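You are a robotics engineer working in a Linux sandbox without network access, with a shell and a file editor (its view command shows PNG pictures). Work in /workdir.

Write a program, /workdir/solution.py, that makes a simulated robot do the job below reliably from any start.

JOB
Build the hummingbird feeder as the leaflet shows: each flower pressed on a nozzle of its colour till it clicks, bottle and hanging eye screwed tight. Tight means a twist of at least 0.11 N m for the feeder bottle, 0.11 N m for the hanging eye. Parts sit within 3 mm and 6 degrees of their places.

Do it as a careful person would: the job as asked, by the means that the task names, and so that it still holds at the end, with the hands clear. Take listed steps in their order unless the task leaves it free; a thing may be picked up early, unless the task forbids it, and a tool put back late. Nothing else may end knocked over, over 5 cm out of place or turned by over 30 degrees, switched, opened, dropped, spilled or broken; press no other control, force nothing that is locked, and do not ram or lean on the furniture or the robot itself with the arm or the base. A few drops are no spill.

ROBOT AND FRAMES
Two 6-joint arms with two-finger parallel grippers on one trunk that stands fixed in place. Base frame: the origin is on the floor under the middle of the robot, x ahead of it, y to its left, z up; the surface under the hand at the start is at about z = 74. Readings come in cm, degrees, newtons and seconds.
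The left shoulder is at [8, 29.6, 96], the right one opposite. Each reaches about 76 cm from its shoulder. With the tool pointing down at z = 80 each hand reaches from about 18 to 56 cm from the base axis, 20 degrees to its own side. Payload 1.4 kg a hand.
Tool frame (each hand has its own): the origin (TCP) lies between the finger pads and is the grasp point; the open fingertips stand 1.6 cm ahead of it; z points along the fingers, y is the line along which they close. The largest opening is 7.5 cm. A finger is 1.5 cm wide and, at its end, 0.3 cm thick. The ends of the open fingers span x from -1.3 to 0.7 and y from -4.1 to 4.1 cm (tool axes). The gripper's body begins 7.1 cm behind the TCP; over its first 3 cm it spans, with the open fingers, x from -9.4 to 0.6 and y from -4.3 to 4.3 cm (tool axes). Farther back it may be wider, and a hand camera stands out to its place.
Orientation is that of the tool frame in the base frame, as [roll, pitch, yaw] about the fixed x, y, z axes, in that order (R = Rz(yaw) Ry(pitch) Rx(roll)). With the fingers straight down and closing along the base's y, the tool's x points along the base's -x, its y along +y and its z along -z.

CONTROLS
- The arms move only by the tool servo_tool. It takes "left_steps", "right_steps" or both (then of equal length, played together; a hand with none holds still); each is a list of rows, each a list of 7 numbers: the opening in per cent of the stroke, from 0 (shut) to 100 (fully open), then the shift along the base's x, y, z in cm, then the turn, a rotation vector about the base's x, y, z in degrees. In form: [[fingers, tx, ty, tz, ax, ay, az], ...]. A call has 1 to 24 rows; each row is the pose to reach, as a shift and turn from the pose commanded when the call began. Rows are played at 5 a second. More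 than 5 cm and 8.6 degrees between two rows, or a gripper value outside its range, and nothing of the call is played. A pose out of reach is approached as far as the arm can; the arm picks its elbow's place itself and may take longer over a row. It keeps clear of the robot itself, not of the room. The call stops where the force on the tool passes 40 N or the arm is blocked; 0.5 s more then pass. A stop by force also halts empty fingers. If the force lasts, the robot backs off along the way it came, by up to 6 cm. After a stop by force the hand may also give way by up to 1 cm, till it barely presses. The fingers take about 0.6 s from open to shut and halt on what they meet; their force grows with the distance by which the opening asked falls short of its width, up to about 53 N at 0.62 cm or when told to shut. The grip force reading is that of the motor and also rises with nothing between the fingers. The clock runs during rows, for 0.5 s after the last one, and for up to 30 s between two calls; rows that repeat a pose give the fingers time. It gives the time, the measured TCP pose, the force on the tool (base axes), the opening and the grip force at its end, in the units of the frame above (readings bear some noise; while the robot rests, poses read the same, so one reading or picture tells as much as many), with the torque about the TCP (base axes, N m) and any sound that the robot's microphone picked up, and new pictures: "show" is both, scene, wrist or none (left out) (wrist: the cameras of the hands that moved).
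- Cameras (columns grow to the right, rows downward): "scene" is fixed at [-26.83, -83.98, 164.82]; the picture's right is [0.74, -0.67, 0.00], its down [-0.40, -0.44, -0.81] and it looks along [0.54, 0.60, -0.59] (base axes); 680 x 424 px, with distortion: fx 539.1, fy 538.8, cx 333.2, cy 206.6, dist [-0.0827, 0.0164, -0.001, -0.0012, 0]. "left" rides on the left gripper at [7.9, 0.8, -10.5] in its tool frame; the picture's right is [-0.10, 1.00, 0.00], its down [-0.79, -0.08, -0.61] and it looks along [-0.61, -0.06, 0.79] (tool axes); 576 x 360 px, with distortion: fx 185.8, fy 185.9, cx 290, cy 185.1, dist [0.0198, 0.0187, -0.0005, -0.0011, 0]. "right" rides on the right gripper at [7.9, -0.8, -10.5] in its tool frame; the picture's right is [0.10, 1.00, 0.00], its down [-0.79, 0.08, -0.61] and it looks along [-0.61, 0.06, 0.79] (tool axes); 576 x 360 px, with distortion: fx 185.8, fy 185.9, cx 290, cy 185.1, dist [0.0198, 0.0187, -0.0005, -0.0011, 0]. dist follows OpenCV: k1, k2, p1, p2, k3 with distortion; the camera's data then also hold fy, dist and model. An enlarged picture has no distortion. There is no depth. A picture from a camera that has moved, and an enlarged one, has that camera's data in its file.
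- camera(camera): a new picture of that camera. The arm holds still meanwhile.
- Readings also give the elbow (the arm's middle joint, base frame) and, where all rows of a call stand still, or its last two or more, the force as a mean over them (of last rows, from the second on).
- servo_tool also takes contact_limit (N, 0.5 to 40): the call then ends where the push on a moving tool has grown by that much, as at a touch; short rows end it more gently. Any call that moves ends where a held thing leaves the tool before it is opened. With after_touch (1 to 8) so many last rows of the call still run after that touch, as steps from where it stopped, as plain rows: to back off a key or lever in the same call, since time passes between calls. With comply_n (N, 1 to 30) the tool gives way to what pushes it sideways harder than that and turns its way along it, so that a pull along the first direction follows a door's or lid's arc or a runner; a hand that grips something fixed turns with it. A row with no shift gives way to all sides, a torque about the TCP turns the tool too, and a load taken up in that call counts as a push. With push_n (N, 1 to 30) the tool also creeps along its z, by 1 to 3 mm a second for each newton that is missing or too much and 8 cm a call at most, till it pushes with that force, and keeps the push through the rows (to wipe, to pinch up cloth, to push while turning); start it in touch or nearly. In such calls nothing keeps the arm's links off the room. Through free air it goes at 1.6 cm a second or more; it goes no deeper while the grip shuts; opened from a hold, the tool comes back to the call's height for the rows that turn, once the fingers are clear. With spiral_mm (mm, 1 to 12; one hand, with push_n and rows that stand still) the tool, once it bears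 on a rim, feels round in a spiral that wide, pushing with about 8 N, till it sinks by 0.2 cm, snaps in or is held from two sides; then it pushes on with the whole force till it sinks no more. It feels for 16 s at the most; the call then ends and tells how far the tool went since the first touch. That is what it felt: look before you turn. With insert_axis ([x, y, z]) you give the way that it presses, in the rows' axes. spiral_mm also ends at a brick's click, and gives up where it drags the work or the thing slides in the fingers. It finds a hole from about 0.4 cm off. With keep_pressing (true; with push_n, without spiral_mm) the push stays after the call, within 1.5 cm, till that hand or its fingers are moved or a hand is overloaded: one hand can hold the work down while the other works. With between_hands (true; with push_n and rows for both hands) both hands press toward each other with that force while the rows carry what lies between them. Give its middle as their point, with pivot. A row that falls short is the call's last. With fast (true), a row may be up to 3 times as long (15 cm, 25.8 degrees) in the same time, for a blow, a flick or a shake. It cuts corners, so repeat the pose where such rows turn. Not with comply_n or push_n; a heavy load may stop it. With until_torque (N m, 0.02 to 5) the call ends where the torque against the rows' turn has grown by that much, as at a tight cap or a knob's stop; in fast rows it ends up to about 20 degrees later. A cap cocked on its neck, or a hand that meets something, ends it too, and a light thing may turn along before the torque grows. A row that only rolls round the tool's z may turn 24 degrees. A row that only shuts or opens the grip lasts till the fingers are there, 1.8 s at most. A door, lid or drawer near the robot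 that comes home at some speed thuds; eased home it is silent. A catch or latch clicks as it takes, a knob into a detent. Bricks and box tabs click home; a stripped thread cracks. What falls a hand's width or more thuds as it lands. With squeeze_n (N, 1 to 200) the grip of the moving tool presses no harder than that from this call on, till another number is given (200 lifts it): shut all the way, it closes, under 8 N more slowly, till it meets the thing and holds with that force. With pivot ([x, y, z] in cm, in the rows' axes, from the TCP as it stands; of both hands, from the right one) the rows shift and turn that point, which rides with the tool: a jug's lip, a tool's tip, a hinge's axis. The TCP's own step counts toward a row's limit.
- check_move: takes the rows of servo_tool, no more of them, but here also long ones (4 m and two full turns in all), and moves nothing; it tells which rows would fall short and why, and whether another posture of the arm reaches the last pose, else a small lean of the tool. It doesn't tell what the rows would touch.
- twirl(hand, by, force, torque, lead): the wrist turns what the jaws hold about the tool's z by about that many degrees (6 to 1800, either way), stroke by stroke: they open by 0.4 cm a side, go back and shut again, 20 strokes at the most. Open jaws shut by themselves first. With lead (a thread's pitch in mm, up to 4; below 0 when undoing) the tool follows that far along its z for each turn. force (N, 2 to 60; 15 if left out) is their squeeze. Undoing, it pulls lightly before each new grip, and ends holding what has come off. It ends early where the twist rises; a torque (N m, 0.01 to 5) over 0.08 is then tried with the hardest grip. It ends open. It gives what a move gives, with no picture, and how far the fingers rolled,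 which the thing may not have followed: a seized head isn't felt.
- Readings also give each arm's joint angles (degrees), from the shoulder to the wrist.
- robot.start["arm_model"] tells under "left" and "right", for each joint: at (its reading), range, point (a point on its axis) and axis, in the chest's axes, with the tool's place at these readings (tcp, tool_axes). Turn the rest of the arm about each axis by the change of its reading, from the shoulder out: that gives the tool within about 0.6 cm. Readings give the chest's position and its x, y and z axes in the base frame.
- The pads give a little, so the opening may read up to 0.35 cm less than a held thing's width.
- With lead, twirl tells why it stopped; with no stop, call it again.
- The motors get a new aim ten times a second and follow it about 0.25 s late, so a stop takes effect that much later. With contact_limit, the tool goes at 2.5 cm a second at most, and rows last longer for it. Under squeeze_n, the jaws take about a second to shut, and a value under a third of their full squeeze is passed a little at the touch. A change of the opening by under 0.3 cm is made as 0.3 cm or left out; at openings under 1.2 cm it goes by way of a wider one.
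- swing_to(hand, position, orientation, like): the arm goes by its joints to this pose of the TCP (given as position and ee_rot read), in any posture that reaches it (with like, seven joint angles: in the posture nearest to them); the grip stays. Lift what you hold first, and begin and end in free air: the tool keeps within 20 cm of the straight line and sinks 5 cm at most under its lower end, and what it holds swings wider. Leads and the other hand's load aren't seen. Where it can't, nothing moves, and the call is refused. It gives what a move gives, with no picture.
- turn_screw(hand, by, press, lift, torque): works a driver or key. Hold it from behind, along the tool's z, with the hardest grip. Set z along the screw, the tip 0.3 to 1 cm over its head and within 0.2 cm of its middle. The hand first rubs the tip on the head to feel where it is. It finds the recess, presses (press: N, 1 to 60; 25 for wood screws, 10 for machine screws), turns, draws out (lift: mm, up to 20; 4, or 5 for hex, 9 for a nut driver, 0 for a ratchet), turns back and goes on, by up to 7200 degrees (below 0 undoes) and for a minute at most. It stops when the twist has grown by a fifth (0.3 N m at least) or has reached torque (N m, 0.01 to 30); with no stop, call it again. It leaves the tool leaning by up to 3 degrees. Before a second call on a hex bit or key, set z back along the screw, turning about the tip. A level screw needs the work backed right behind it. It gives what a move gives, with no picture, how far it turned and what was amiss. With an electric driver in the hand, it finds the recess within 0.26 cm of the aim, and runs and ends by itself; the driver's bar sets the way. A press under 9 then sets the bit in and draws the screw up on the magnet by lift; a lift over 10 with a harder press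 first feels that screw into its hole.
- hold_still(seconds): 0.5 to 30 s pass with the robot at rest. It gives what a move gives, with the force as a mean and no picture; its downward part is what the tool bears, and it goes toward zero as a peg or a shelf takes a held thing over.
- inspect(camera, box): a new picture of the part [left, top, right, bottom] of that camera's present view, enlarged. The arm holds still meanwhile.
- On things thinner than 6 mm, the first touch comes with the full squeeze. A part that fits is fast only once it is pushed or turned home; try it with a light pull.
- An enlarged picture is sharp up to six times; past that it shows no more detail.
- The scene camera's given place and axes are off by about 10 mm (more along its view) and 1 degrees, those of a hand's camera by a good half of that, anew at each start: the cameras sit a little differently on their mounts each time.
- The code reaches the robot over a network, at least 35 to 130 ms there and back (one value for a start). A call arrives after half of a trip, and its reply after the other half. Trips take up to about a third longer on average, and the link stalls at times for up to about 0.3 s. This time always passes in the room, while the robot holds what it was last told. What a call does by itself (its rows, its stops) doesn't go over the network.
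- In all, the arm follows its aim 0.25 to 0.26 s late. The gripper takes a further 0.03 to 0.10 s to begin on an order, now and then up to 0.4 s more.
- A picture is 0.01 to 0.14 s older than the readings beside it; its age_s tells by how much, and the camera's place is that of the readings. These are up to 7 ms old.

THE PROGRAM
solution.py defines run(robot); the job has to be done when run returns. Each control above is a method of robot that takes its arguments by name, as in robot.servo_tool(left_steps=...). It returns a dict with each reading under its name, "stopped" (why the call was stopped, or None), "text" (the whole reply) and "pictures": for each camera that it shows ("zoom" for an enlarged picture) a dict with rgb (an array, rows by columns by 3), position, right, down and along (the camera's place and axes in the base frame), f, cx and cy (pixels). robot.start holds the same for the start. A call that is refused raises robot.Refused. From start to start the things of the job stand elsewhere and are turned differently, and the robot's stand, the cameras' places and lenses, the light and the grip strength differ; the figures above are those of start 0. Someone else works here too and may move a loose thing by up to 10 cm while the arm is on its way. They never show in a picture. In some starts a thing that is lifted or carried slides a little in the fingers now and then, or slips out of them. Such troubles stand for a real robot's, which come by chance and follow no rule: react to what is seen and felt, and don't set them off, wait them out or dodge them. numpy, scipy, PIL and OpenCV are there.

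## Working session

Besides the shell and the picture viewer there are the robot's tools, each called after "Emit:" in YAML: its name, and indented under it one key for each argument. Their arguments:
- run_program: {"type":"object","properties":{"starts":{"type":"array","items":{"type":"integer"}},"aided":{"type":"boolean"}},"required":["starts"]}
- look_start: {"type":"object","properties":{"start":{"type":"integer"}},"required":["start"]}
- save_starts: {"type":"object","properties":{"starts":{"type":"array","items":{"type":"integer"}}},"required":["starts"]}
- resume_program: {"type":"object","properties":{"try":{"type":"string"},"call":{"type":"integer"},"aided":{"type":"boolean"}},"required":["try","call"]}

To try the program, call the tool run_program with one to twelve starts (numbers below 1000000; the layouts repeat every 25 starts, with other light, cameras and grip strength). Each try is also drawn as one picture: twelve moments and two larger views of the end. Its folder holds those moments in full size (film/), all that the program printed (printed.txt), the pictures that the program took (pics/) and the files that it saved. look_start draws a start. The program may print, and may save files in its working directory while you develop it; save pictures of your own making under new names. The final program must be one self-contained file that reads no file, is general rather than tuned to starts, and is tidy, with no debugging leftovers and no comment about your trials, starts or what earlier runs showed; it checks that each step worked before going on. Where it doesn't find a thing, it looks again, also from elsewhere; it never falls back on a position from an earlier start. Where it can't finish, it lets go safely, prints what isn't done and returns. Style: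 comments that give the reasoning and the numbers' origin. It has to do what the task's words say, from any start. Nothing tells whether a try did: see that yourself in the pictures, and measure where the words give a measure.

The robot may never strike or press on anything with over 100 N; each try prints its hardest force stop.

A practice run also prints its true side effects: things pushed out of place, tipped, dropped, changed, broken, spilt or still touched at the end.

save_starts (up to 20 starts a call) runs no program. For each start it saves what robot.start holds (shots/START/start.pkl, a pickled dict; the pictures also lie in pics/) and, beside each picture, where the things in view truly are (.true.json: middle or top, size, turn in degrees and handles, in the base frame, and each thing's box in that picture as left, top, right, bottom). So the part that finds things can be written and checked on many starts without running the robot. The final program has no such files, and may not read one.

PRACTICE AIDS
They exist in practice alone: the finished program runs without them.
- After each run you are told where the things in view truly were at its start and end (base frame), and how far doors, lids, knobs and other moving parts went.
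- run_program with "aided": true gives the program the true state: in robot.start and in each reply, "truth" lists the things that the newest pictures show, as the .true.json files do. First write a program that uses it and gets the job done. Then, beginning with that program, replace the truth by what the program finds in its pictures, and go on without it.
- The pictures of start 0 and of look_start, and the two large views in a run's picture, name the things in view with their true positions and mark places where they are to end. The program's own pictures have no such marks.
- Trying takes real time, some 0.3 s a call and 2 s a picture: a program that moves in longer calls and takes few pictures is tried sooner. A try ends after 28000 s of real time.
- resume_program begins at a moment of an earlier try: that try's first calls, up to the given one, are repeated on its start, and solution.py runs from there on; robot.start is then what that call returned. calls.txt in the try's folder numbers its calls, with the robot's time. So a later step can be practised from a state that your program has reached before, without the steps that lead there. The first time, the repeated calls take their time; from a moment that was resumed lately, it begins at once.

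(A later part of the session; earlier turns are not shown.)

View /workdir/pics/a.png

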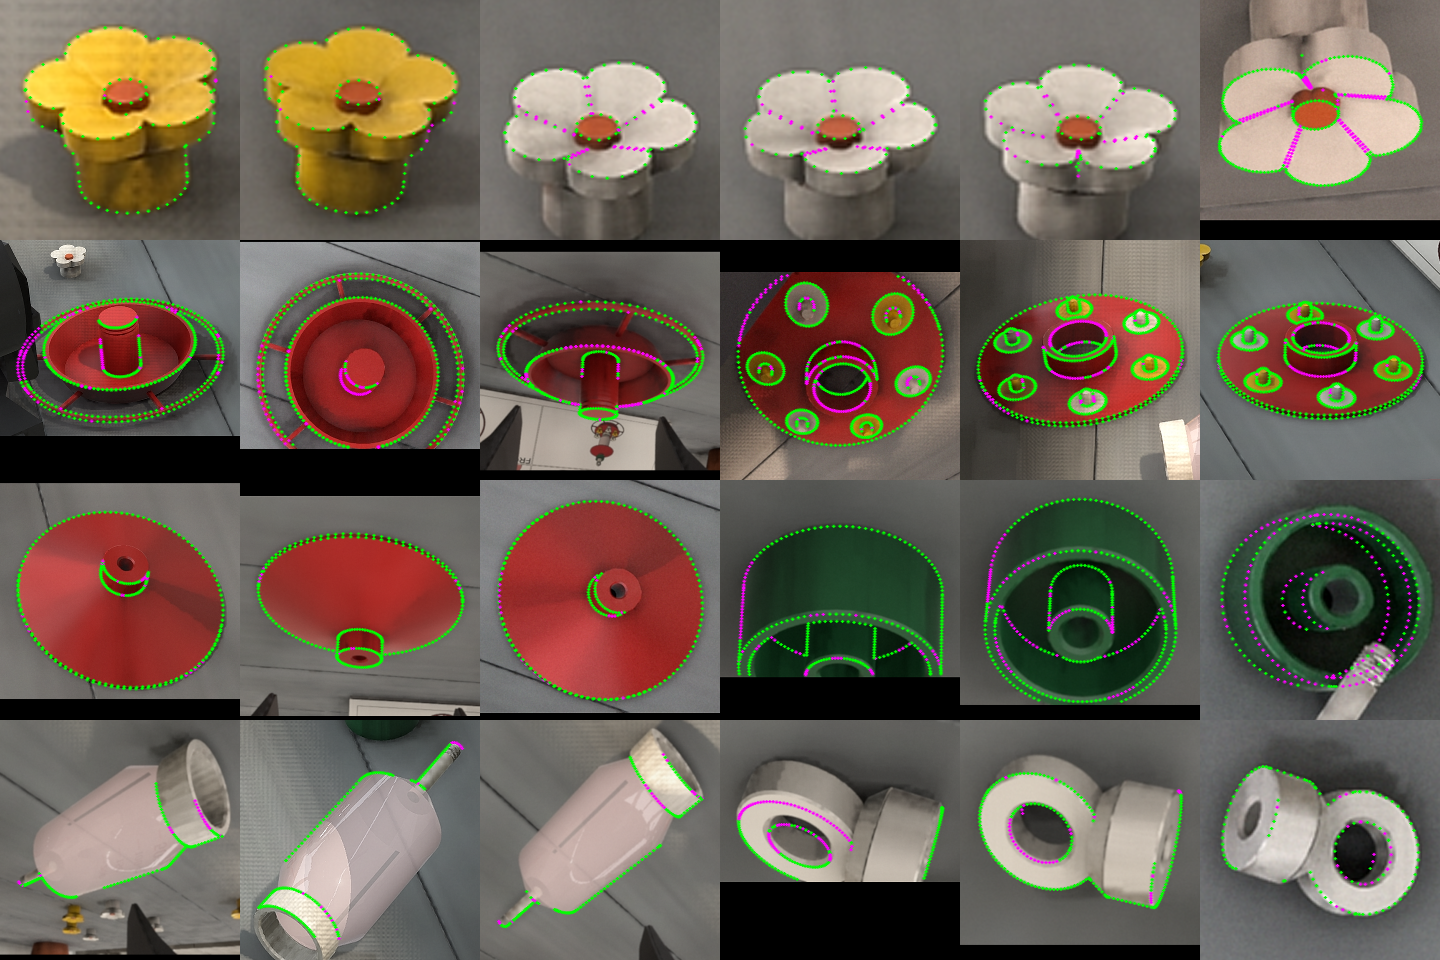

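```bash
cd /workdir; ls; ls src dev runs; wc -l src/*; cat src/10_geometry.py src/20_shapes.py
```

```text
dev
pics
runs
shots
solution.py
src
start0
dev:
a1.py
a2.py
a3.py
a4.py
a5.py
a6.py
a7.py
a8.py
a9.py
b1.py
b2.py
b3.py
b4.py
cal.pkl
core.py
d2.py
dims.py
e1.py
e2.py
e3.py
e4.py
e5.py
harness.py
k0.py
kin.py
lib0.py
mk
mont.py
mounts.pkl
ov
plot.py
shapes0.py
views.pkl
vis0.py
vis1.py
x1.py
x2.py
x3.py
xl.py

runs:
002_start6
003_start6
004_start3
005_start10
005_start3
005_start6
006_start1
006_start2
007_start3
007_start8
008_start8
009_start10
010_start10
011_start10

src:
10_geometry.py
20_shapes.py
30_vision.py
40_beliefs.py
50_arm.py
60_bench.py
70_handling.py
  168 src/10_geometry.py
  197 src/20_shapes.py
  198 src/30_vision.py
  115 src/40_beliefs.py
  153 src/50_arm.py
  169 src/60_bench.py
  150 src/70_handling.py
 1150 total
import itertools

import cv2
import numpy as np
from scipy.spatial import ConvexHull
from scipy.spatial.transform import Rotation

TABLE_Z = 74.0
UP = np.array([0.0, 0.0, 1.0])


class Trouble(Exception):
    """A step did not work; the text says what was seen or felt."""


# ---------------------------------------------------------------- geometry
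# Lengths are in cm, angles in degrees; a pose is a 4 x 4 matrix.

def rot(vector):
    return cv2.Rodrigues(np.radians(np.asarray(vector, float)))[0]


def rotvec(R):
    return np.degrees(Rotation.from_matrix(R).as_rotvec())


def rx(angle):
    return rot([angle, 0, 0])


def ry(angle):
    return rot([0, angle, 0])


def rz(angle):
    return rot([0, 0, angle])


def pose(place=(0, 0, 0), R=np.eye(3)):
    T = np.eye(4)
    T[:3, :3], T[:3, 3] = R, place
    return T


def inverse(T):
    return pose(-T[:3, :3].T @ T[:3, 3], T[:3, :3].T)


def apply(T, points):
    return np.asarray(points, float) @ T[:3, :3].T + T[:3, 3]


def shifted(T, shift):
    return pose(T[:3, 3] + shift, T[:3, :3])


def nudged(T, change, about=(0, 0, 0)):
    """T shifted by change[:3] and turned by change[3:] round its own point `about`."""
    R = rot(change[3:]) @ T[:3, :3]
    return pose(apply(T, about) + change[:3] - R @ about, R)


def change_between(A, B, about=(0, 0, 0)):
    """The change for which nudged(A, change, about) is B."""
    return np.r_[apply(B, about) - apply(A, about), rotvec(B[:3, :3] @ A[:3, :3].T)]


def length(vector):
    return np.linalg.norm(vector, axis=-1)


def unit(vector):
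    return vector / (length(vector)[..., None] + 1e-12)


def heading(vector):
    return np.degrees(np.arctan2(vector[1], vector[0]))


def angle_between(a, b):
    return np.degrees(np.arccos(np.clip(unit(a) @ unit(b), -1, 1)))


def turn_onto(a, b):
    """The shortest rotation that takes direction a to direction b."""
    return rot(unit(np.cross(a, b)) * angle_between(a, b))


def wrapped(angle, period=360):
    return (angle + period / 2) % period - period / 2


def grid(*axes):
    return np.stack(np.meshgrid(*axes, indexing='ij'), -1).reshape(-1, len(axes))


def circle(radius, z, count):
    t = np.arange(count) * 2 * np.pi / count
    return np.c_[radius * np.cos(t), radius * np.sin(t), np.full(count, z)]


def slopes(function, x, step=0.01):
    """The Jacobian of function at x, with the elements of x along the last axis."""
    here = function(x)
    return np.stack([(function(x + step * e) - here) / step for e in np.eye(len(x))], -1)


# -------------------------------------------------------------- kinematics
# Link lengths and joint ranges are those of robot.start["arm_model"]. The six joints are
# counted as yaw, shoulder, elbow, wrist pitch, wrist side and roll.

SIDE = {'left': 1, 'right': -1}
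UPPER_ARM, FOREARM, WRIST_LINK = 26.4, np.array([24.5, 0, 6.0]), 7.4
WRIST_TO_TCP = np.array([4.4, 0, 16.63])
STRAIGHT_ELBOW = np.degrees(np.arctan2(FOREARM[2], FOREARM[0]))
JOINT_LOW = np.array([-110, -88, STRAIGHT_ELBOW + 4, -88, -88, -118])
JOINT_HIGH = np.array([110, 118, 175, 88, 88, 118])
DOWN = np.diag([-1.0, 1.0, -1.0])


def arm_foot(side):
    """The point of the arm's yaw axis at the shoulder's height."""
    return np.array([6.0, 30.0 * SIDE[side], 96.0])


def skeleton(side, q):
    """The places of shoulder, elbow and both wrist joints, and the tool's pose."""
    R = rz(q[0])
    shoulder = arm_foot(side) + 2 * R[:, 0]
    elbow = shoulder + R @ ry(q[1]) @ UP * UPPER_ARM
    pitch = elbow + R @ ry(q[1] + q[2] - 90) @ FOREARM
    R = R @ ry(q[1] + q[2] + q[3] - 180)
    wrist = pitch - WRIST_LINK * R[:, 2]
    R = R @ rx(q[4]) @ rz(q[5]) @ DOWN
    return np.array([shoulder, elbow, pitch, wrist]), pose(wrist + R @ WRIST_TO_TCP, R)


def forward(side, q):
    return skeleton(side, q)[1]


def joints_for(side, T):
    """The joint angles for a tool pose; beyond its reach the arm comes out straight."""
    wrist = apply(T, -WRIST_TO_TCP) - arm_foot(side)
    yaw = heading(wrist)
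    M = rz(-yaw) @ T[:3, :3] @ DOWN
    lean, roll = np.arctan2(M[0, 2], M[2, 2]), np.arctan2(M[1, 0], M[1, 1])
    out = np.hypot(wrist[0], wrist[1]) - 2 + WRIST_LINK * np.sin(lean)
    up = wrist[2] + WRIST_LINK * np.cos(lean)
    fore = length(FOREARM)
    bend = np.arccos(np.clip((out ** 2 + up ** 2 - UPPER_ARM ** 2 - fore ** 2) / (2 * UPPER_ARM * fore), -1, 1))
    shoulder = np.arctan2(out, up) - np.arctan2(fore * np.sin(bend), UPPER_ARM + fore * np.cos(bend))
    shoulder, bend, lean, aside, roll = np.degrees([shoulder, bend, lean, np.arcsin(np.clip(-M[1, 2], -1, 1)), roll])
    elbow = bend + STRAIGHT_ELBOW
    return np.array([yaw, shoulder, elbow, lean + 180 - shoulder - elbow, aside, roll])


def leeway(q):
    """How far the joint nearest to an end of its range is from that end."""
    return min((q - JOINT_LOW).min(), (JOINT_HIGH - q).min())


def hand_axes(azimuth, tilt=0):
    """Tool axes with the fingers closing level, tilted from straight down towards `azimuth`.

    The hand's camera is on the side opposite to `azimuth`, so a positive tilt lowers it.
    """
    return rz(azimuth) @ ry(-tilt) @ DOWN


# ------------------------------------------------------------------ shapes

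GROUND, RED, YELLOW, WHITE, GREEN, PINK, ORANGE, DARK, UNKNOWN = range(9)
# How each colour differs from the grey table in the three channels of View.tints.
TINT = np.array([[0, 0, 0], [.5, .25, 0], [.1, .42, .1], [.01, .02, .19], [-.35, .02, -.15],
                 [.06, .02, .13], [.38, .35, 0], [0, 0, -.15], [0, 0, 0]])


class Lathe:
    """A solid of revolution, given by its (radius, height) profile."""

    def __init__(self, colour, profile, T=np.eye(4)):
        self.colour, self.profile, self.T, self.back = colour, np.array(profile, float), T, inverse(T)
        r, z = self.profile.T
        self.middle = apply(T, [0, 0, (z.min() + z.max()) / 2])
        self.radius = np.hypot(r.max(), np.ptp(z) / 2) + 0.01

    def cast(self, origin, rays):
        """The distance along each ray to the surface (infinite where it misses), and the normal there."""
        o, d = apply(self.back, origin), rays @ self.T[:3, :3]
        (r0, z0), (dr, dz) = self.profile[:-1].T, np.diff(self.profile, axis=0).T
        flat = np.abs(dz) < 1e-6
        slope = dr / np.where(flat, 1, dz)
        e, g = r0 + slope * (o[2] - z0), slope * d[:, 2:]
        dd, od, oo = (d[:, :2] ** 2).sum(1)[:, None], (d[:, :2] @ o[:2])[:, None], o[:2] @ o[:2]
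        a, b, c = dd - g * g, od - e * g, oo - e * e
        best = np.full(a.shape, np.inf)
        with np.errstate(all='ignore'):
            root = np.sqrt(b * b - a * c)
            for t in ((-b - root) / a, (-b + root) / a):
                t = np.where(flat, (z0 - o[2]) / d[:, 2:], t)
                share = np.where(flat, (np.sqrt(oo + t * (2 * od + t * dd)) - r0) / dr, (o[2] + t * d[:, 2:] - z0) / dz)
                best = np.where((share >= 0) & (share <= 1) & (t > 0), np.minimum(best, t), best)
        t, face = best.min(1), best.argmin(1)
        out = unit((o + np.minimum(t, 1e3)[:, None] * d) * [1, 1, 0])
        normals = unit(out * dz[face, None] - UP * dr[face, None])
        return t, (normals * -np.sign((normals * d).sum(1, keepdims=True))) @ self.T[:3, :3].T

    def contours(self, origin, spacing):
        """Points and directions of all lines that may show as edges from `origin`."""
        o, points, directions = apply(self.back, origin), [], []
        for r, z in np.unique(self.profile[self.profile[:, 0] > 0].round(6), axis=0):
            ring = circle(r, z, int(np.clip(2 * np.pi * r / spacing, 12, 110)))
            points.append(ring)
            directions.append(np.cross(UP, ring) / r)
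        for (r0, z0), (r1, z1) in zip(self.profile, self.profile[1:]):
            if abs(z1 - z0) < 0.15:
                continue
            cosine = (r0 + (r1 - r0) / (z1 - z0) * (o[2] - z0)) / max(length(o[:2]), 1e-6)
            for sign in (1, -1) if abs(cosine) < 1 else ():
                out = rz(heading(o) + sign * np.degrees(np.arccos(cosine)))[:, 0]
                line = along(out * r0 + UP * z0, out * r1 + UP * z1, spacing)
                points.append(line[0])
                directions.append(line[1])
        return apply(self.T, np.vstack(points)), np.vstack(directions) @ self.T[:3, :3].T


class Block:
    """A convex solid, given by its corners."""

    def __init__(self, colour, corners):
        self.colour, self.corners = colour, np.array(corners, float)
        hull = ConvexHull(self.corners)
        self.planes = hull.equations
        self.edges = {tuple(sorted(np.delete(face, k))) for i, face in enumerate(hull.simplices) for k in range(3)
                      if self.planes[i, :3] @ self.planes[hull.neighbors[i, k], :3] < 0.9999}
        self.middle = self.corners.mean(0)
        self.radius = length(self.corners - self.middle).max()

    def cast(self, origin, rays):
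        rate = rays @ self.planes[:, :3].T + 1e-12
        t = -(self.planes[:, :3] @ origin + self.planes[:, 3]) / rate
        entries = np.where(rate < 0, t, -np.inf)
        enter, leave = entries.max(1), np.where(rate > 0, t, np.inf).min(1)
        return np.where((enter < leave) & (enter > 0), enter, np.inf), self.planes[entries.argmax(1), :3]

    def contours(self, origin, spacing):
        lines = [along(*self.corners[list(edge)], spacing) for edge in sorted(self.edges)]
        return [np.vstack(part) for part in zip(*lines)]


def along(a, b, spacing):
    """Evenly spaced points between a and b, each with the line's direction."""
    count = int(np.clip(length(b - a) / spacing, 1, 25))
    return a + ((np.arange(count) + 0.5) / count)[:, None] * (b - a), np.tile(unit(b - a), (count, 1))


def cast(bodies, origin, rays):
    """Distance, colour and tint of what each ray meets first among (solids, pose) bodies."""
    distance, colour, facing = np.full(len(rays), np.inf), np.full(len(rays), GROUND), np.ones(len(rays))
    for solids, T in bodies:
        o, d = apply(inverse(T), origin), rays @ T[:3, :3]
        for solid in solids:
            v = solid.middle - o
            near = np.flatnonzero(v @ v - np.maximum(d @ v, 0) ** 2 < solid.radius ** 2)
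            if len(near):
                t, normals = solid.cast(o, d[near])
                nearer = t < distance[near]
                hit = near[nearer]
                distance[hit], colour[hit], facing[hit] = t[nearer], solid.colour, normals[nearer] @ T[2, :3]
    # Most light comes from above: an upright face gets about 60 % of what a level one gets.
    shade = np.where(np.isin(colour, (GROUND, DARK)), 0, np.clip(facing, 0, 1) - 1)
    return distance, colour, TINT[colour] + np.outer(shade, [0, 0, 0.14])


def cylinder(colour, r, z0, z1, T=np.eye(4)):
    return Lathe(colour, [(0, z0), (r, z0), (r, z1), (0, z1)], T)


def rod(a, b, r):
    return cylinder(UNKNOWN, r, -r / 2, length(b - a) + r / 2, pose(a, turn_onto(UP, b - a)))


class Part:
    """One kind of part: what it looks like and what room it takes.

    Its frame has z along its axis and the origin in the middle of its foot as it sits in the
    feeder. `bulk` lists (radius, bottom, top) of cylinders that enclose it, and `period` is the
    turn about its axis after which it looks the same (0 for a round part).
    """

    def __init__(self, name, colour, solids, bulk, period=0):
        self.name, self.colour, self.solids, self.bulk, self.period = name, colour, solids, np.array(bulk), period
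        self.radius, self.height = self.bulk[:, 0].max(), self.bulk[:, 2].max()
        self.middle = UP * self.height / 2
        self.skin = np.vstack([circle(r, z, int(6 + 3 * r)) for r, z0, z1 in bulk
                               for z in np.linspace(z0, z1, int(2 + (z1 - z0) / 2))])


def flower_part(name, colour):
    petals = [cylinder(colour, .72, -.21, .21, pose(rz(72 * k) @ [.93, 0, 1.65], rz(72 * k) @ ry(-15))) for k in range(5)]
    solids = [cylinder(colour, .93, 0, 1.4), cylinder(ORANGE, .37, 1.4, 1.85), *petals]
    return Part(name, colour, solids, [(.93, 0, 1.4), (1.65, 1.4, 2.05)], 72)


def nozzle_place(k):
    """Where nozzle k stands on the cover; even ones are yellow, odd ones white."""
    return rz(60 * k) @ [4.795, 0, 0] + UP * .39


# The sizes of the kit's parts, measured in enlarged pictures.
PERCH = [(8.42 + .205 * np.cos(t), 1.22 + .205 * np.sin(t)) for t in np.linspace(0, 2 * np.pi, 9)]
NOZZLE = [(1.13, 0), (.4, 0), (.4, .65), (.25, .87), (0, .87)]
BASIN = Part('basin', RED,
             [Lathe(RED, [(6.33, 2.6), (5.93, 2.6), (4.5, .3), (1.59, .3), (1.59, 5.42), (0, 5.42)]), Lathe(RED, PERCH),
              Lathe(GROUND, [(4.8, 0), (6.32, 2.59)])],  # from outside the bowl looks as grey as the table
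             [(8.65, 0, 1.45), (6.35, 0, 2.6), (1.6, 0, 5.42)])
COVER = Part('cover', RED,
             [Lathe(RED, [(1.77, 0), (6.45, 0), (6.45, .28), (2.25, .28), (2.25, 1.75), (1.77, 1.75), (1.77, 0)]),
              *[Lathe((YELLOW, WHITE)[k % 2], NOZZLE, pose(nozzle_place(k))) for k in range(6)]],
             [(6.45, 0, .4), (2.25, 0, 1.75)], 120)
YELLOW_FLOWER, WHITE_FLOWER = flower_part('yellow flower', YELLOW), flower_part('white flower', WHITE)
BOTTLE = Part('bottle', PINK,
              [cylinder(WHITE, 2.2, 0, 1.41), cylinder(WHITE, .4, 11.98, 16.6),
               Lathe(PINK, [(1.8, 1.41), (2.8, 3.19), (2.8, 10.37), (1.19, 11.98), (0, 11.98)])],
              [(2.25, 0, 2.3), (2.8, 2.3, 11), (2, 11, 12), (.4, 12, 16.6)])
HOOD = Part('hood', RED, [Lathe(RED, [(0, 1.8), (6.2, 0), (6.2, .21), (1.35, 2.1), (1.35, 3.36), (0, 3.36)])],
            [(6.2, 0, .7), (4.8, 0, 1.4), (3, 0, 2), (1.35, 0, 3.36)])
CUP = Part('ant cup', GREEN, [cylinder(GREEN, 2.2, 0, 1.97)], [(2.2, 0, 1.97)])
EYE = Part('hanging eye', WHITE,
           [Lathe(WHITE, [(0, 0), (1.2, 0), (1.2, 1.09), (.88, 1.49), (0, 1.49)]),
            Lathe(WHITE, [(.65, -.49), (1.3, -.49), (1.3, .49), (.65, .49), (.65, -.49)], pose([0, 0, 2.69], ry(90)))],
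           [(1.25, 0, 3.99)], 180)

# Cuts through a finger in the tool frame, as its own camera shows it: z, thickness, x of the
# back edge. The front face is flat.
FINGER_CUTS = np.array([(1.52, .27, -.7), (-.5, .62, -2.32), (-1.24, .75, -2.75), (-3.3, 1.62, -3.97), (-5.6, 3.3, -9)])
FINGER_FRONT = .46
PALM = Block(UNKNOWN, grid([-9.4, .6], [-4.6, 4.6], [-14, -7.1]))
CAMERA_PLACE = np.array([7.9, 0, -10.5])
# The plate that carries both arms, measured in the scene picture.
PLATFORM = Block(UNKNOWN, grid([-8, 17.8], [-43.5, 43.5], [82, 87.5]))


def finger_corners(cuts, gap, sign):
    return [(x, sign * (gap / 2 + y), z) for z, thick, back in cuts
            for x, y in ((FINGER_FRONT, 0), (FINGER_FRONT, thick), (back, 0), (back, .3 * thick))]


def finger_solids(gap):
    return [Block(colour, finger_corners(FINGER_CUTS[rows], gap, sign)) for sign in (1, -1)
            for colour, rows in ((DARK, slice(0, 3)), (DARK, slice(2, 4)), (UNKNOWN, slice(3, 5)))]


def finger_points(gap):
    z = [-5.6, -4.4, -3.3, -2.2, -1.24, -.5, .2, .9, 1.52]
    cuts = np.array([np.interp(z, FINGER_CUTS[::-1, 0], column[::-1]) for column in FINGER_CUTS.T]).T
    return np.vstack([finger_corners(cuts, gap, sign) for sign in (1, -1)])


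# Balls (x, y, z, radius in the tool frame) that enclose palm, wrist, camera and camera stalk.
HAND_BALLS = np.array([(*p, 1.3) for p in grid(np.linspace(-8.3, -.5, 5), np.linspace(-3.4, 3.4, 5), [-8.3, -10.3, -12.3])]
                      + [(-4.4, 0, z, 3.6) for z in (-14, -16.6)]
                      + [(*CAMERA_PLACE + [0, y, 0], 1.7) for y in (-.8, .8)]
                      + [(x, 0, -12, 1.2) for x in (1.5, 3.5, 5.5)])
```

```bash
cd /workdir; cat src/30_vision.py src/40_beliefs.py
```

```text
# ------------------------------------------------------------------ vision

def picture_pose(picture):
    """The pose of the camera as it was read when the picture was taken."""
    u, _, v = np.linalg.svd(np.array([picture['right'], picture['down'], picture['along']]).T)
    return pose(picture['position'], u @ v)


class View:
    """A picture, with the lens and the believed pose T of the camera that took it."""

    def __init__(self, picture, camera):
        self.camera, self.T = camera, camera.pose()
        self.size = np.array(picture['rgb'].shape[1::-1])
        self.focal = np.array([picture['f'], picture.get('fy', picture['f'])])
        self.centre = np.array([picture['cx'], picture['cy']])
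        self.lens = picture.get('dist', np.zeros(5))
        self.rgb = cv2.GaussianBlur(picture['rgb'].astype(np.float32), (0, 0), 0.7)
        # Redness, yellowness and log brightness: steps in them do not depend on how bright the light is.
        r, g, b = cv2.split(self.rgb)
        total = r + g + b + 12
        tints = np.dstack([(r - g) / total, ((r + g) / 2 - b) / total, 0.3 * np.log(total)])
        self.tints = cv2.GaussianBlur(tints, (0, 0), 0.7)

    @property
    def place(self):
        return self.T[:3, 3]

    def distort(self, xy):
        k1, k2, p1, p2, k3 = self.lens
        x, y = xy[..., 0], xy[..., 1]
        r = np.minimum(x * x + y * y, 4)
        gain = 1 + r * (k1 + r * (k2 + r * k3))
        return np.stack([x * gain + 2 * p1 * x * y + p2 * (r + 2 * x * x),
                         y * gain + p1 * (r + 2 * y * y) + 2 * p2 * x * y], -1)

    def pixels(self, points):
        seen = (np.asarray(points, float) - self.place) @ self.T[:3, :3]
        return self.distort(seen[..., :2] / np.maximum(seen[..., 2:], 1e-3)) * self.focal + self.centre

    def rays(self, pixels):
        aim = (np.asarray(pixels, float) - self.centre) / self.focal
        xy = aim
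        for _ in range(8):
            xy = xy + 0.85 * (aim - self.distort(xy))
        return unit(np.concatenate([xy, np.ones_like(xy[..., :1])], -1) @ self.T[:3, :3].T)

    def at_height(self, pixels, z):
        rays = self.rays(pixels)
        return self.place + rays * (z - self.place[2]) / np.minimum(rays[..., 2:], -1e-3)

    def shows(self, pixels, margin=3):
        return ((pixels > margin) & (pixels < self.size - 1 - margin)).all(-1)

    def scale(self, point):
        """Pixels per cm at a point."""
        return self.focal[0] / max((point - self.place) @ self.T[:3, 2], 1)


def sample(image, pixels):
    return cv2.remap(image, pixels.astype(np.float32), None, cv2.INTER_LINEAR, borderMode=cv2.BORDER_REPLICATE)


class Outline:
    """Points of a body at which the picture should change from one known colour to another."""

    def __init__(self, view, solids, T, others, spacing=4):
        self.view = view
        middle = apply(T, solids[0].middle)
        lines = [s.contours(apply(inverse(T), view.place), spacing / view.scale(middle))
                 for s in solids if s.colour != UNKNOWN]
        local, directions = [np.vstack(part) for part in zip(*lines)]
        points = apply(T, local)
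        pixels = view.pixels(points)
        keep = view.shows(pixels)
        local, directions, points, pixels = local[keep], directions[keep], points[keep], pixels[keep]
        normals = unit(view.pixels(points + 0.01 * directions @ T[:3, :3].T) - pixels)[:, ::-1] * [1, -1]
        rays, distance = unit(points - view.place), length(points - view.place)
        aside = view.rays(pixels + 0.25 * normals) - view.rays(pixels)
        both = cast([(solids, T), *others], view.place, unit(np.vstack([rays - aside, rays + aside])))
        depth, colour, tint = [a.reshape(2, len(rays), *a.shape[1:]) for a in both]
        step = tint[1] - tint[0]
        keep = (length(step) > 0.085) & (colour != UNKNOWN).all(0) & (np.abs(depth.min(0) - distance) < 0.35)
        self.local, self.normals, step = local[keep], normals[keep], step[keep]
        depth = np.minimum(depth[:, keep], 1e3)
        self.outward = np.where(np.abs(depth[1] - depth[0]) > 0.1, np.sign(depth[1] - depth[0]), 0)
        self.step = step / (step * step).sum(1, keepdims=True)
        # Sun and shadow can turn a step in brightness round, but not a step in colour.
        self.fickle = length(step[:, :2]) < 0.1
        self.trust = np.where(colour[0] == colour[1], 0.4, 1.0)[keep]

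    def __len__(self):
        return len(self.local)

    def rises(self, steps, rows=slice(None)):
        """Steps of tint across the points, as shares of the steps expected there."""
        rise = np.einsum('nsk,nk->ns', steps, self.step[rows])
        return np.where(self.fickle[rows, None], np.maximum(rise, -0.5 * rise), rise)

    def scores(self, pixels, width, rows):
        """How well the steps fit for each of many placings (points x placings x 2)."""
        across = width * self.normals[rows, None]
        steps = sample(self.view.tints, pixels + across) - sample(self.view.tints, pixels - across)
        return np.average(np.tanh(self.rises(steps, rows) / 0.5), 0, self.trust[rows])

    def edges(self, pixels, reach):
        """The matching edge across each point, to a fraction of a pixel, and a weight for it."""
        s = np.arange(-reach - 1.5, reach + 1.6, 0.5)
        line = sample(self.view.tints, pixels[:, None] + s[:, None] * self.normals[:, None])
        rise = self.rises(line[:, 4:] - line[:, :-4])
        peak = (rise[:, 1:-1] >= rise[:, :-2]) & (rise[:, 1:-1] > rise[:, 2:])
        rise, s = rise[:, 1:-1], s[3:-3]
        merit = np.where(peak, np.tanh(rise / 0.3) * (1 - 0.5 * (s / (reach + 0.5)) ** 2), 0)
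        best = merit.argmax(1)
        weight = np.where(merit.max(1) > 0, np.clip((rise[np.arange(len(best)), best] - 0.05) / 0.12, 0, 1), 0)
        # Blur mixes the plain colours evenly, so the edge's exact place is taken from those.
        offset, s = s[best], np.arange(-2, 2.1, 0.5)
        for _ in range(2):
            line = sample(self.view.rgb, pixels[:, None] + (offset[:, None] + s)[..., None] * self.normals[:, None])
            rise = np.maximum(np.einsum('nsk,nk->ns', np.diff(line, axis=1), line[:, -1] - line[:, 0]), 0) ** 3 + 1e-9
            offset = offset + rise @ (s[1:] - 0.25) / rise.sum(1)
        return pixels + offset[:, None] * self.normals, weight


class Fit:
    """Where a body's outline best matches a picture, near the pose `expected`.

    `doubt` is the covariance of the change (see nudged) from that pose. The result is the
    change and its covariance, the share of the outline that lies on edges (`quality`) and how
    many standard deviations the change amounts to (`surprise`).
    """

    def __init__(self, view, solids, about, expected, doubt, others):
        self.view, self.solids, self.about, self.expected, self.others = view, solids, about, expected, others
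        self.doubt, self.change, self.quality, self.count, self.surprise = doubt, np.zeros(6), 0.0, 0, 0.0
        # The shapes are true to about 0.25 mm.
        self.tolerance = max(0.8, 0.025 * view.scale(apply(expected, about)))
        if self.scan():
            self.refine()

    @property
    def T(self):
        return nudged(self.expected, self.change, self.about)

    def outline(self, spacing=4):
        return Outline(self.view, self.solids, self.T, self.others, spacing)

    def misfit(self, outline, edges, change):
        pixels = self.view.pixels(apply(nudged(self.expected, change, self.about), outline.local))
        return ((pixels - edges) * outline.normals).sum(1)

    def scan(self):
        """Try changes on a grid within three standard deviations, finer each time."""
        outline = self.outline(5)
        if len(outline) < 10:
            return False
        rows = np.linspace(0, len(outline) - 1, min(len(outline), 90)).astype(int)
        root = np.linalg.cholesky(self.doubt)
        effect = slopes(lambda c: self.misfit(outline, 0, c), np.zeros(6)) @ root
        _, strength, axes = np.linalg.svd(effect / np.sqrt(len(outline)), full_matrices=False)
        best, span = np.zeros(6), 3 * strength
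        while span.max() > 1.5:
            pitch = 1.2
            while np.prod(2 * (span // pitch) + 1) > 3000:
                pitch *= 1.1
            trials = best + grid(*[np.arange(-n, n + 1) * pitch for n in span // pitch]) / (strength + 1e-9)
            changes = (trials @ axes) @ root.T
            turns = Rotation.from_rotvec(np.radians(changes[:, 3:])).as_matrix()
            arms = (outline.local[rows] - self.about) @ self.expected[:3, :3].T
            points = np.einsum('sij,nj->nsi', turns, arms) + changes[:, :3] + apply(self.expected, self.about)
            merit = outline.scores(self.view.pixels(points), max(1.5, 0.9 * pitch), rows) - 0.006 * (trials ** 2).sum(1)
            best, self.change = trials[merit.argmax()], changes[merit.argmax()]
            span = np.minimum(span, 1.2 * pitch)
        return True

    def refine(self):
        """Robust least squares on the edges. A seventh unknown lets all edges lie a little
        outside or inside the true outline, as blur and glare make them."""
        prior = np.zeros((7, 7))
        prior[:6, :6], prior[6, 6] = np.linalg.inv(self.doubt), 1 / (0.4 * self.tolerance) ** 2
        x = np.r_[self.change, 0]
        for reach in np.array([3.5, 2.5, 2, 2]) + self.tolerance - 0.8:
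            outline = self.outline()
            if len(outline) < 10:
                return
            edges, weight = outline.edges(self.view.pixels(apply(self.T, outline.local)), reach)
            J = np.c_[slopes(lambda c: self.misfit(outline, edges, c), x[:6]), outline.outward]
            for _ in range(3):
                misfit = self.misfit(outline, edges, x[:6]) + x[6] * outline.outward
                w = 0.5 * weight * outline.trust / (1 + (2 * misfit / reach) ** 2) ** 2 / self.tolerance ** 2
                H = J.T @ (J * w[:, None]) + prior
                x = x - np.linalg.solve(H, J.T @ (w * misfit) + prior @ x)
            self.change = x[:6]
        self.covariance, self.count = np.linalg.inv(H)[:6, :6], len(outline)
        self.quality = np.average((np.abs(misfit) < self.tolerance) & (weight > 0.3), weights=outline.trust)
        self.surprise = np.sqrt(self.change @ prior[:6, :6] @ self.change)


# ----------------------------------------------------------------- beliefs

class Beliefs:
    """One Kalman filter over the errors of arms and cameras and the poses of all parts.

    Its nodes (Scene, Arm, Lens, Thing) each own some of its numbers, and give pose(x) in the
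    base frame for any value x of all of them.
    """

    def __init__(self):
        self.x, self.P = np.zeros(0), np.zeros((0, 0))

    def add(self, deviation, mean=0.0):
        own = np.arange(len(deviation)) + len(self.x)
        self.x, self.P = np.r_[self.x, np.zeros(len(own)) + mean], np.pad(self.P, (0, len(own)))
        self.P[own, own] = np.square(deviation)
        return own

    def fade(self, own, keep, covariance):
        """Keep a share of what is known about some numbers, and add new doubt to them."""
        self.x[own] *= keep
        self.P[own] *= keep
        self.P[:, own] *= keep
        self.P[np.ix_(own, own)] += covariance

    def doubt(self, node, observer, about):
        """How each number moves `node` as seen from `observer`, and the covariance of that."""
        used = np.unique(np.r_[node.numbers(), observer.numbers()])
        here, there = node.pose(), observer.pose()

        def apparent(values):
            x = self.x.copy()
            x[used] = values
            return change_between(here, there @ inverse(observer.pose(x)) @ node.pose(x), about)

        effect = np.zeros((6, len(self.x)))
        effect[:, used] = slopes(apparent, self.x[used])
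        return effect, effect @ self.P @ effect.T

    def learn(self, effect, fit):
        gain = self.P @ effect.T @ np.linalg.inv(fit.doubt)
        self.x = self.x + gain @ fit.change
        self.P = self.P - gain @ (fit.doubt - fit.covariance) @ gain.T
        self.P = (self.P + self.P.T) / 2


class Node:
    """A pose T in the frame of a parent node (or the base frame), with six numbers for its error."""

    about = np.zeros(3)

    def __init__(self, beliefs, parent, T, deviation):
        self.beliefs, self.parent, self.T = beliefs, parent, T
        self.own = beliefs.add(deviation)

    def numbers(self):
        return self.own if self.parent is None else np.r_[self.own, self.parent.numbers()]

    def local(self, x=None):
        return nudged(self.T, (self.beliefs.x if x is None else x)[self.own], self.about)

    def pose(self, x=None):
        return self.local(x) if self.parent is None else self.parent.pose(x) @ self.local(x)

    @property
    def place(self):
        return self.pose()[:3, 3]


class Camera(Node):
    def __init__(self, beliefs, name, arm, T, shift, turn):
        super().__init__(beliefs, arm, T, [shift] * 3 + [turn] * 3)
        self.name = name


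class Thing(Node):
    """A part on the table (no parent), in a hand (an Arm) or on the feeder (another Thing)."""

    def __init__(self, beliefs, part):
        super().__init__(beliefs, None, None, np.zeros(6))
        self.part, self.name, self.about = part, part.name, part.middle

    @property
    def known(self):
        return self.T is not None

    @property
    def middle(self):
        return apply(self.pose(), self.about)

    def carriers(self):
        """The things and the arm that this one rests on, nearest first."""
        above = self.parent.carriers() if isinstance(self.parent, Thing) else []
        return [] if self.parent is None else [self.parent] + above

    def put(self, parent, T, deviation):
        """Believe the thing at T in its parent's frame, forgetting where it was before."""
        self.parent, self.T = parent, T
        self.beliefs.fade(self.own, 0, self.covariance(deviation))

    def unsettle(self, deviation):
        self.beliefs.fade(self.own, 1, self.covariance(deviation))

    def covariance(self, deviation):
        keep = np.eye(6)
        if not self.part.period:
            keep[3:, 3:] -= np.outer(self.T[:3, 2], self.T[:3, 2])
        return keep @ np.diag(np.square(deviation)) @ keep


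def on_table(shift, turn):
    """The deviations of a thing that rests on the table: it can only slide and spin."""
    return [shift, shift, 0.02, 0.15, 0.15, turn]
```

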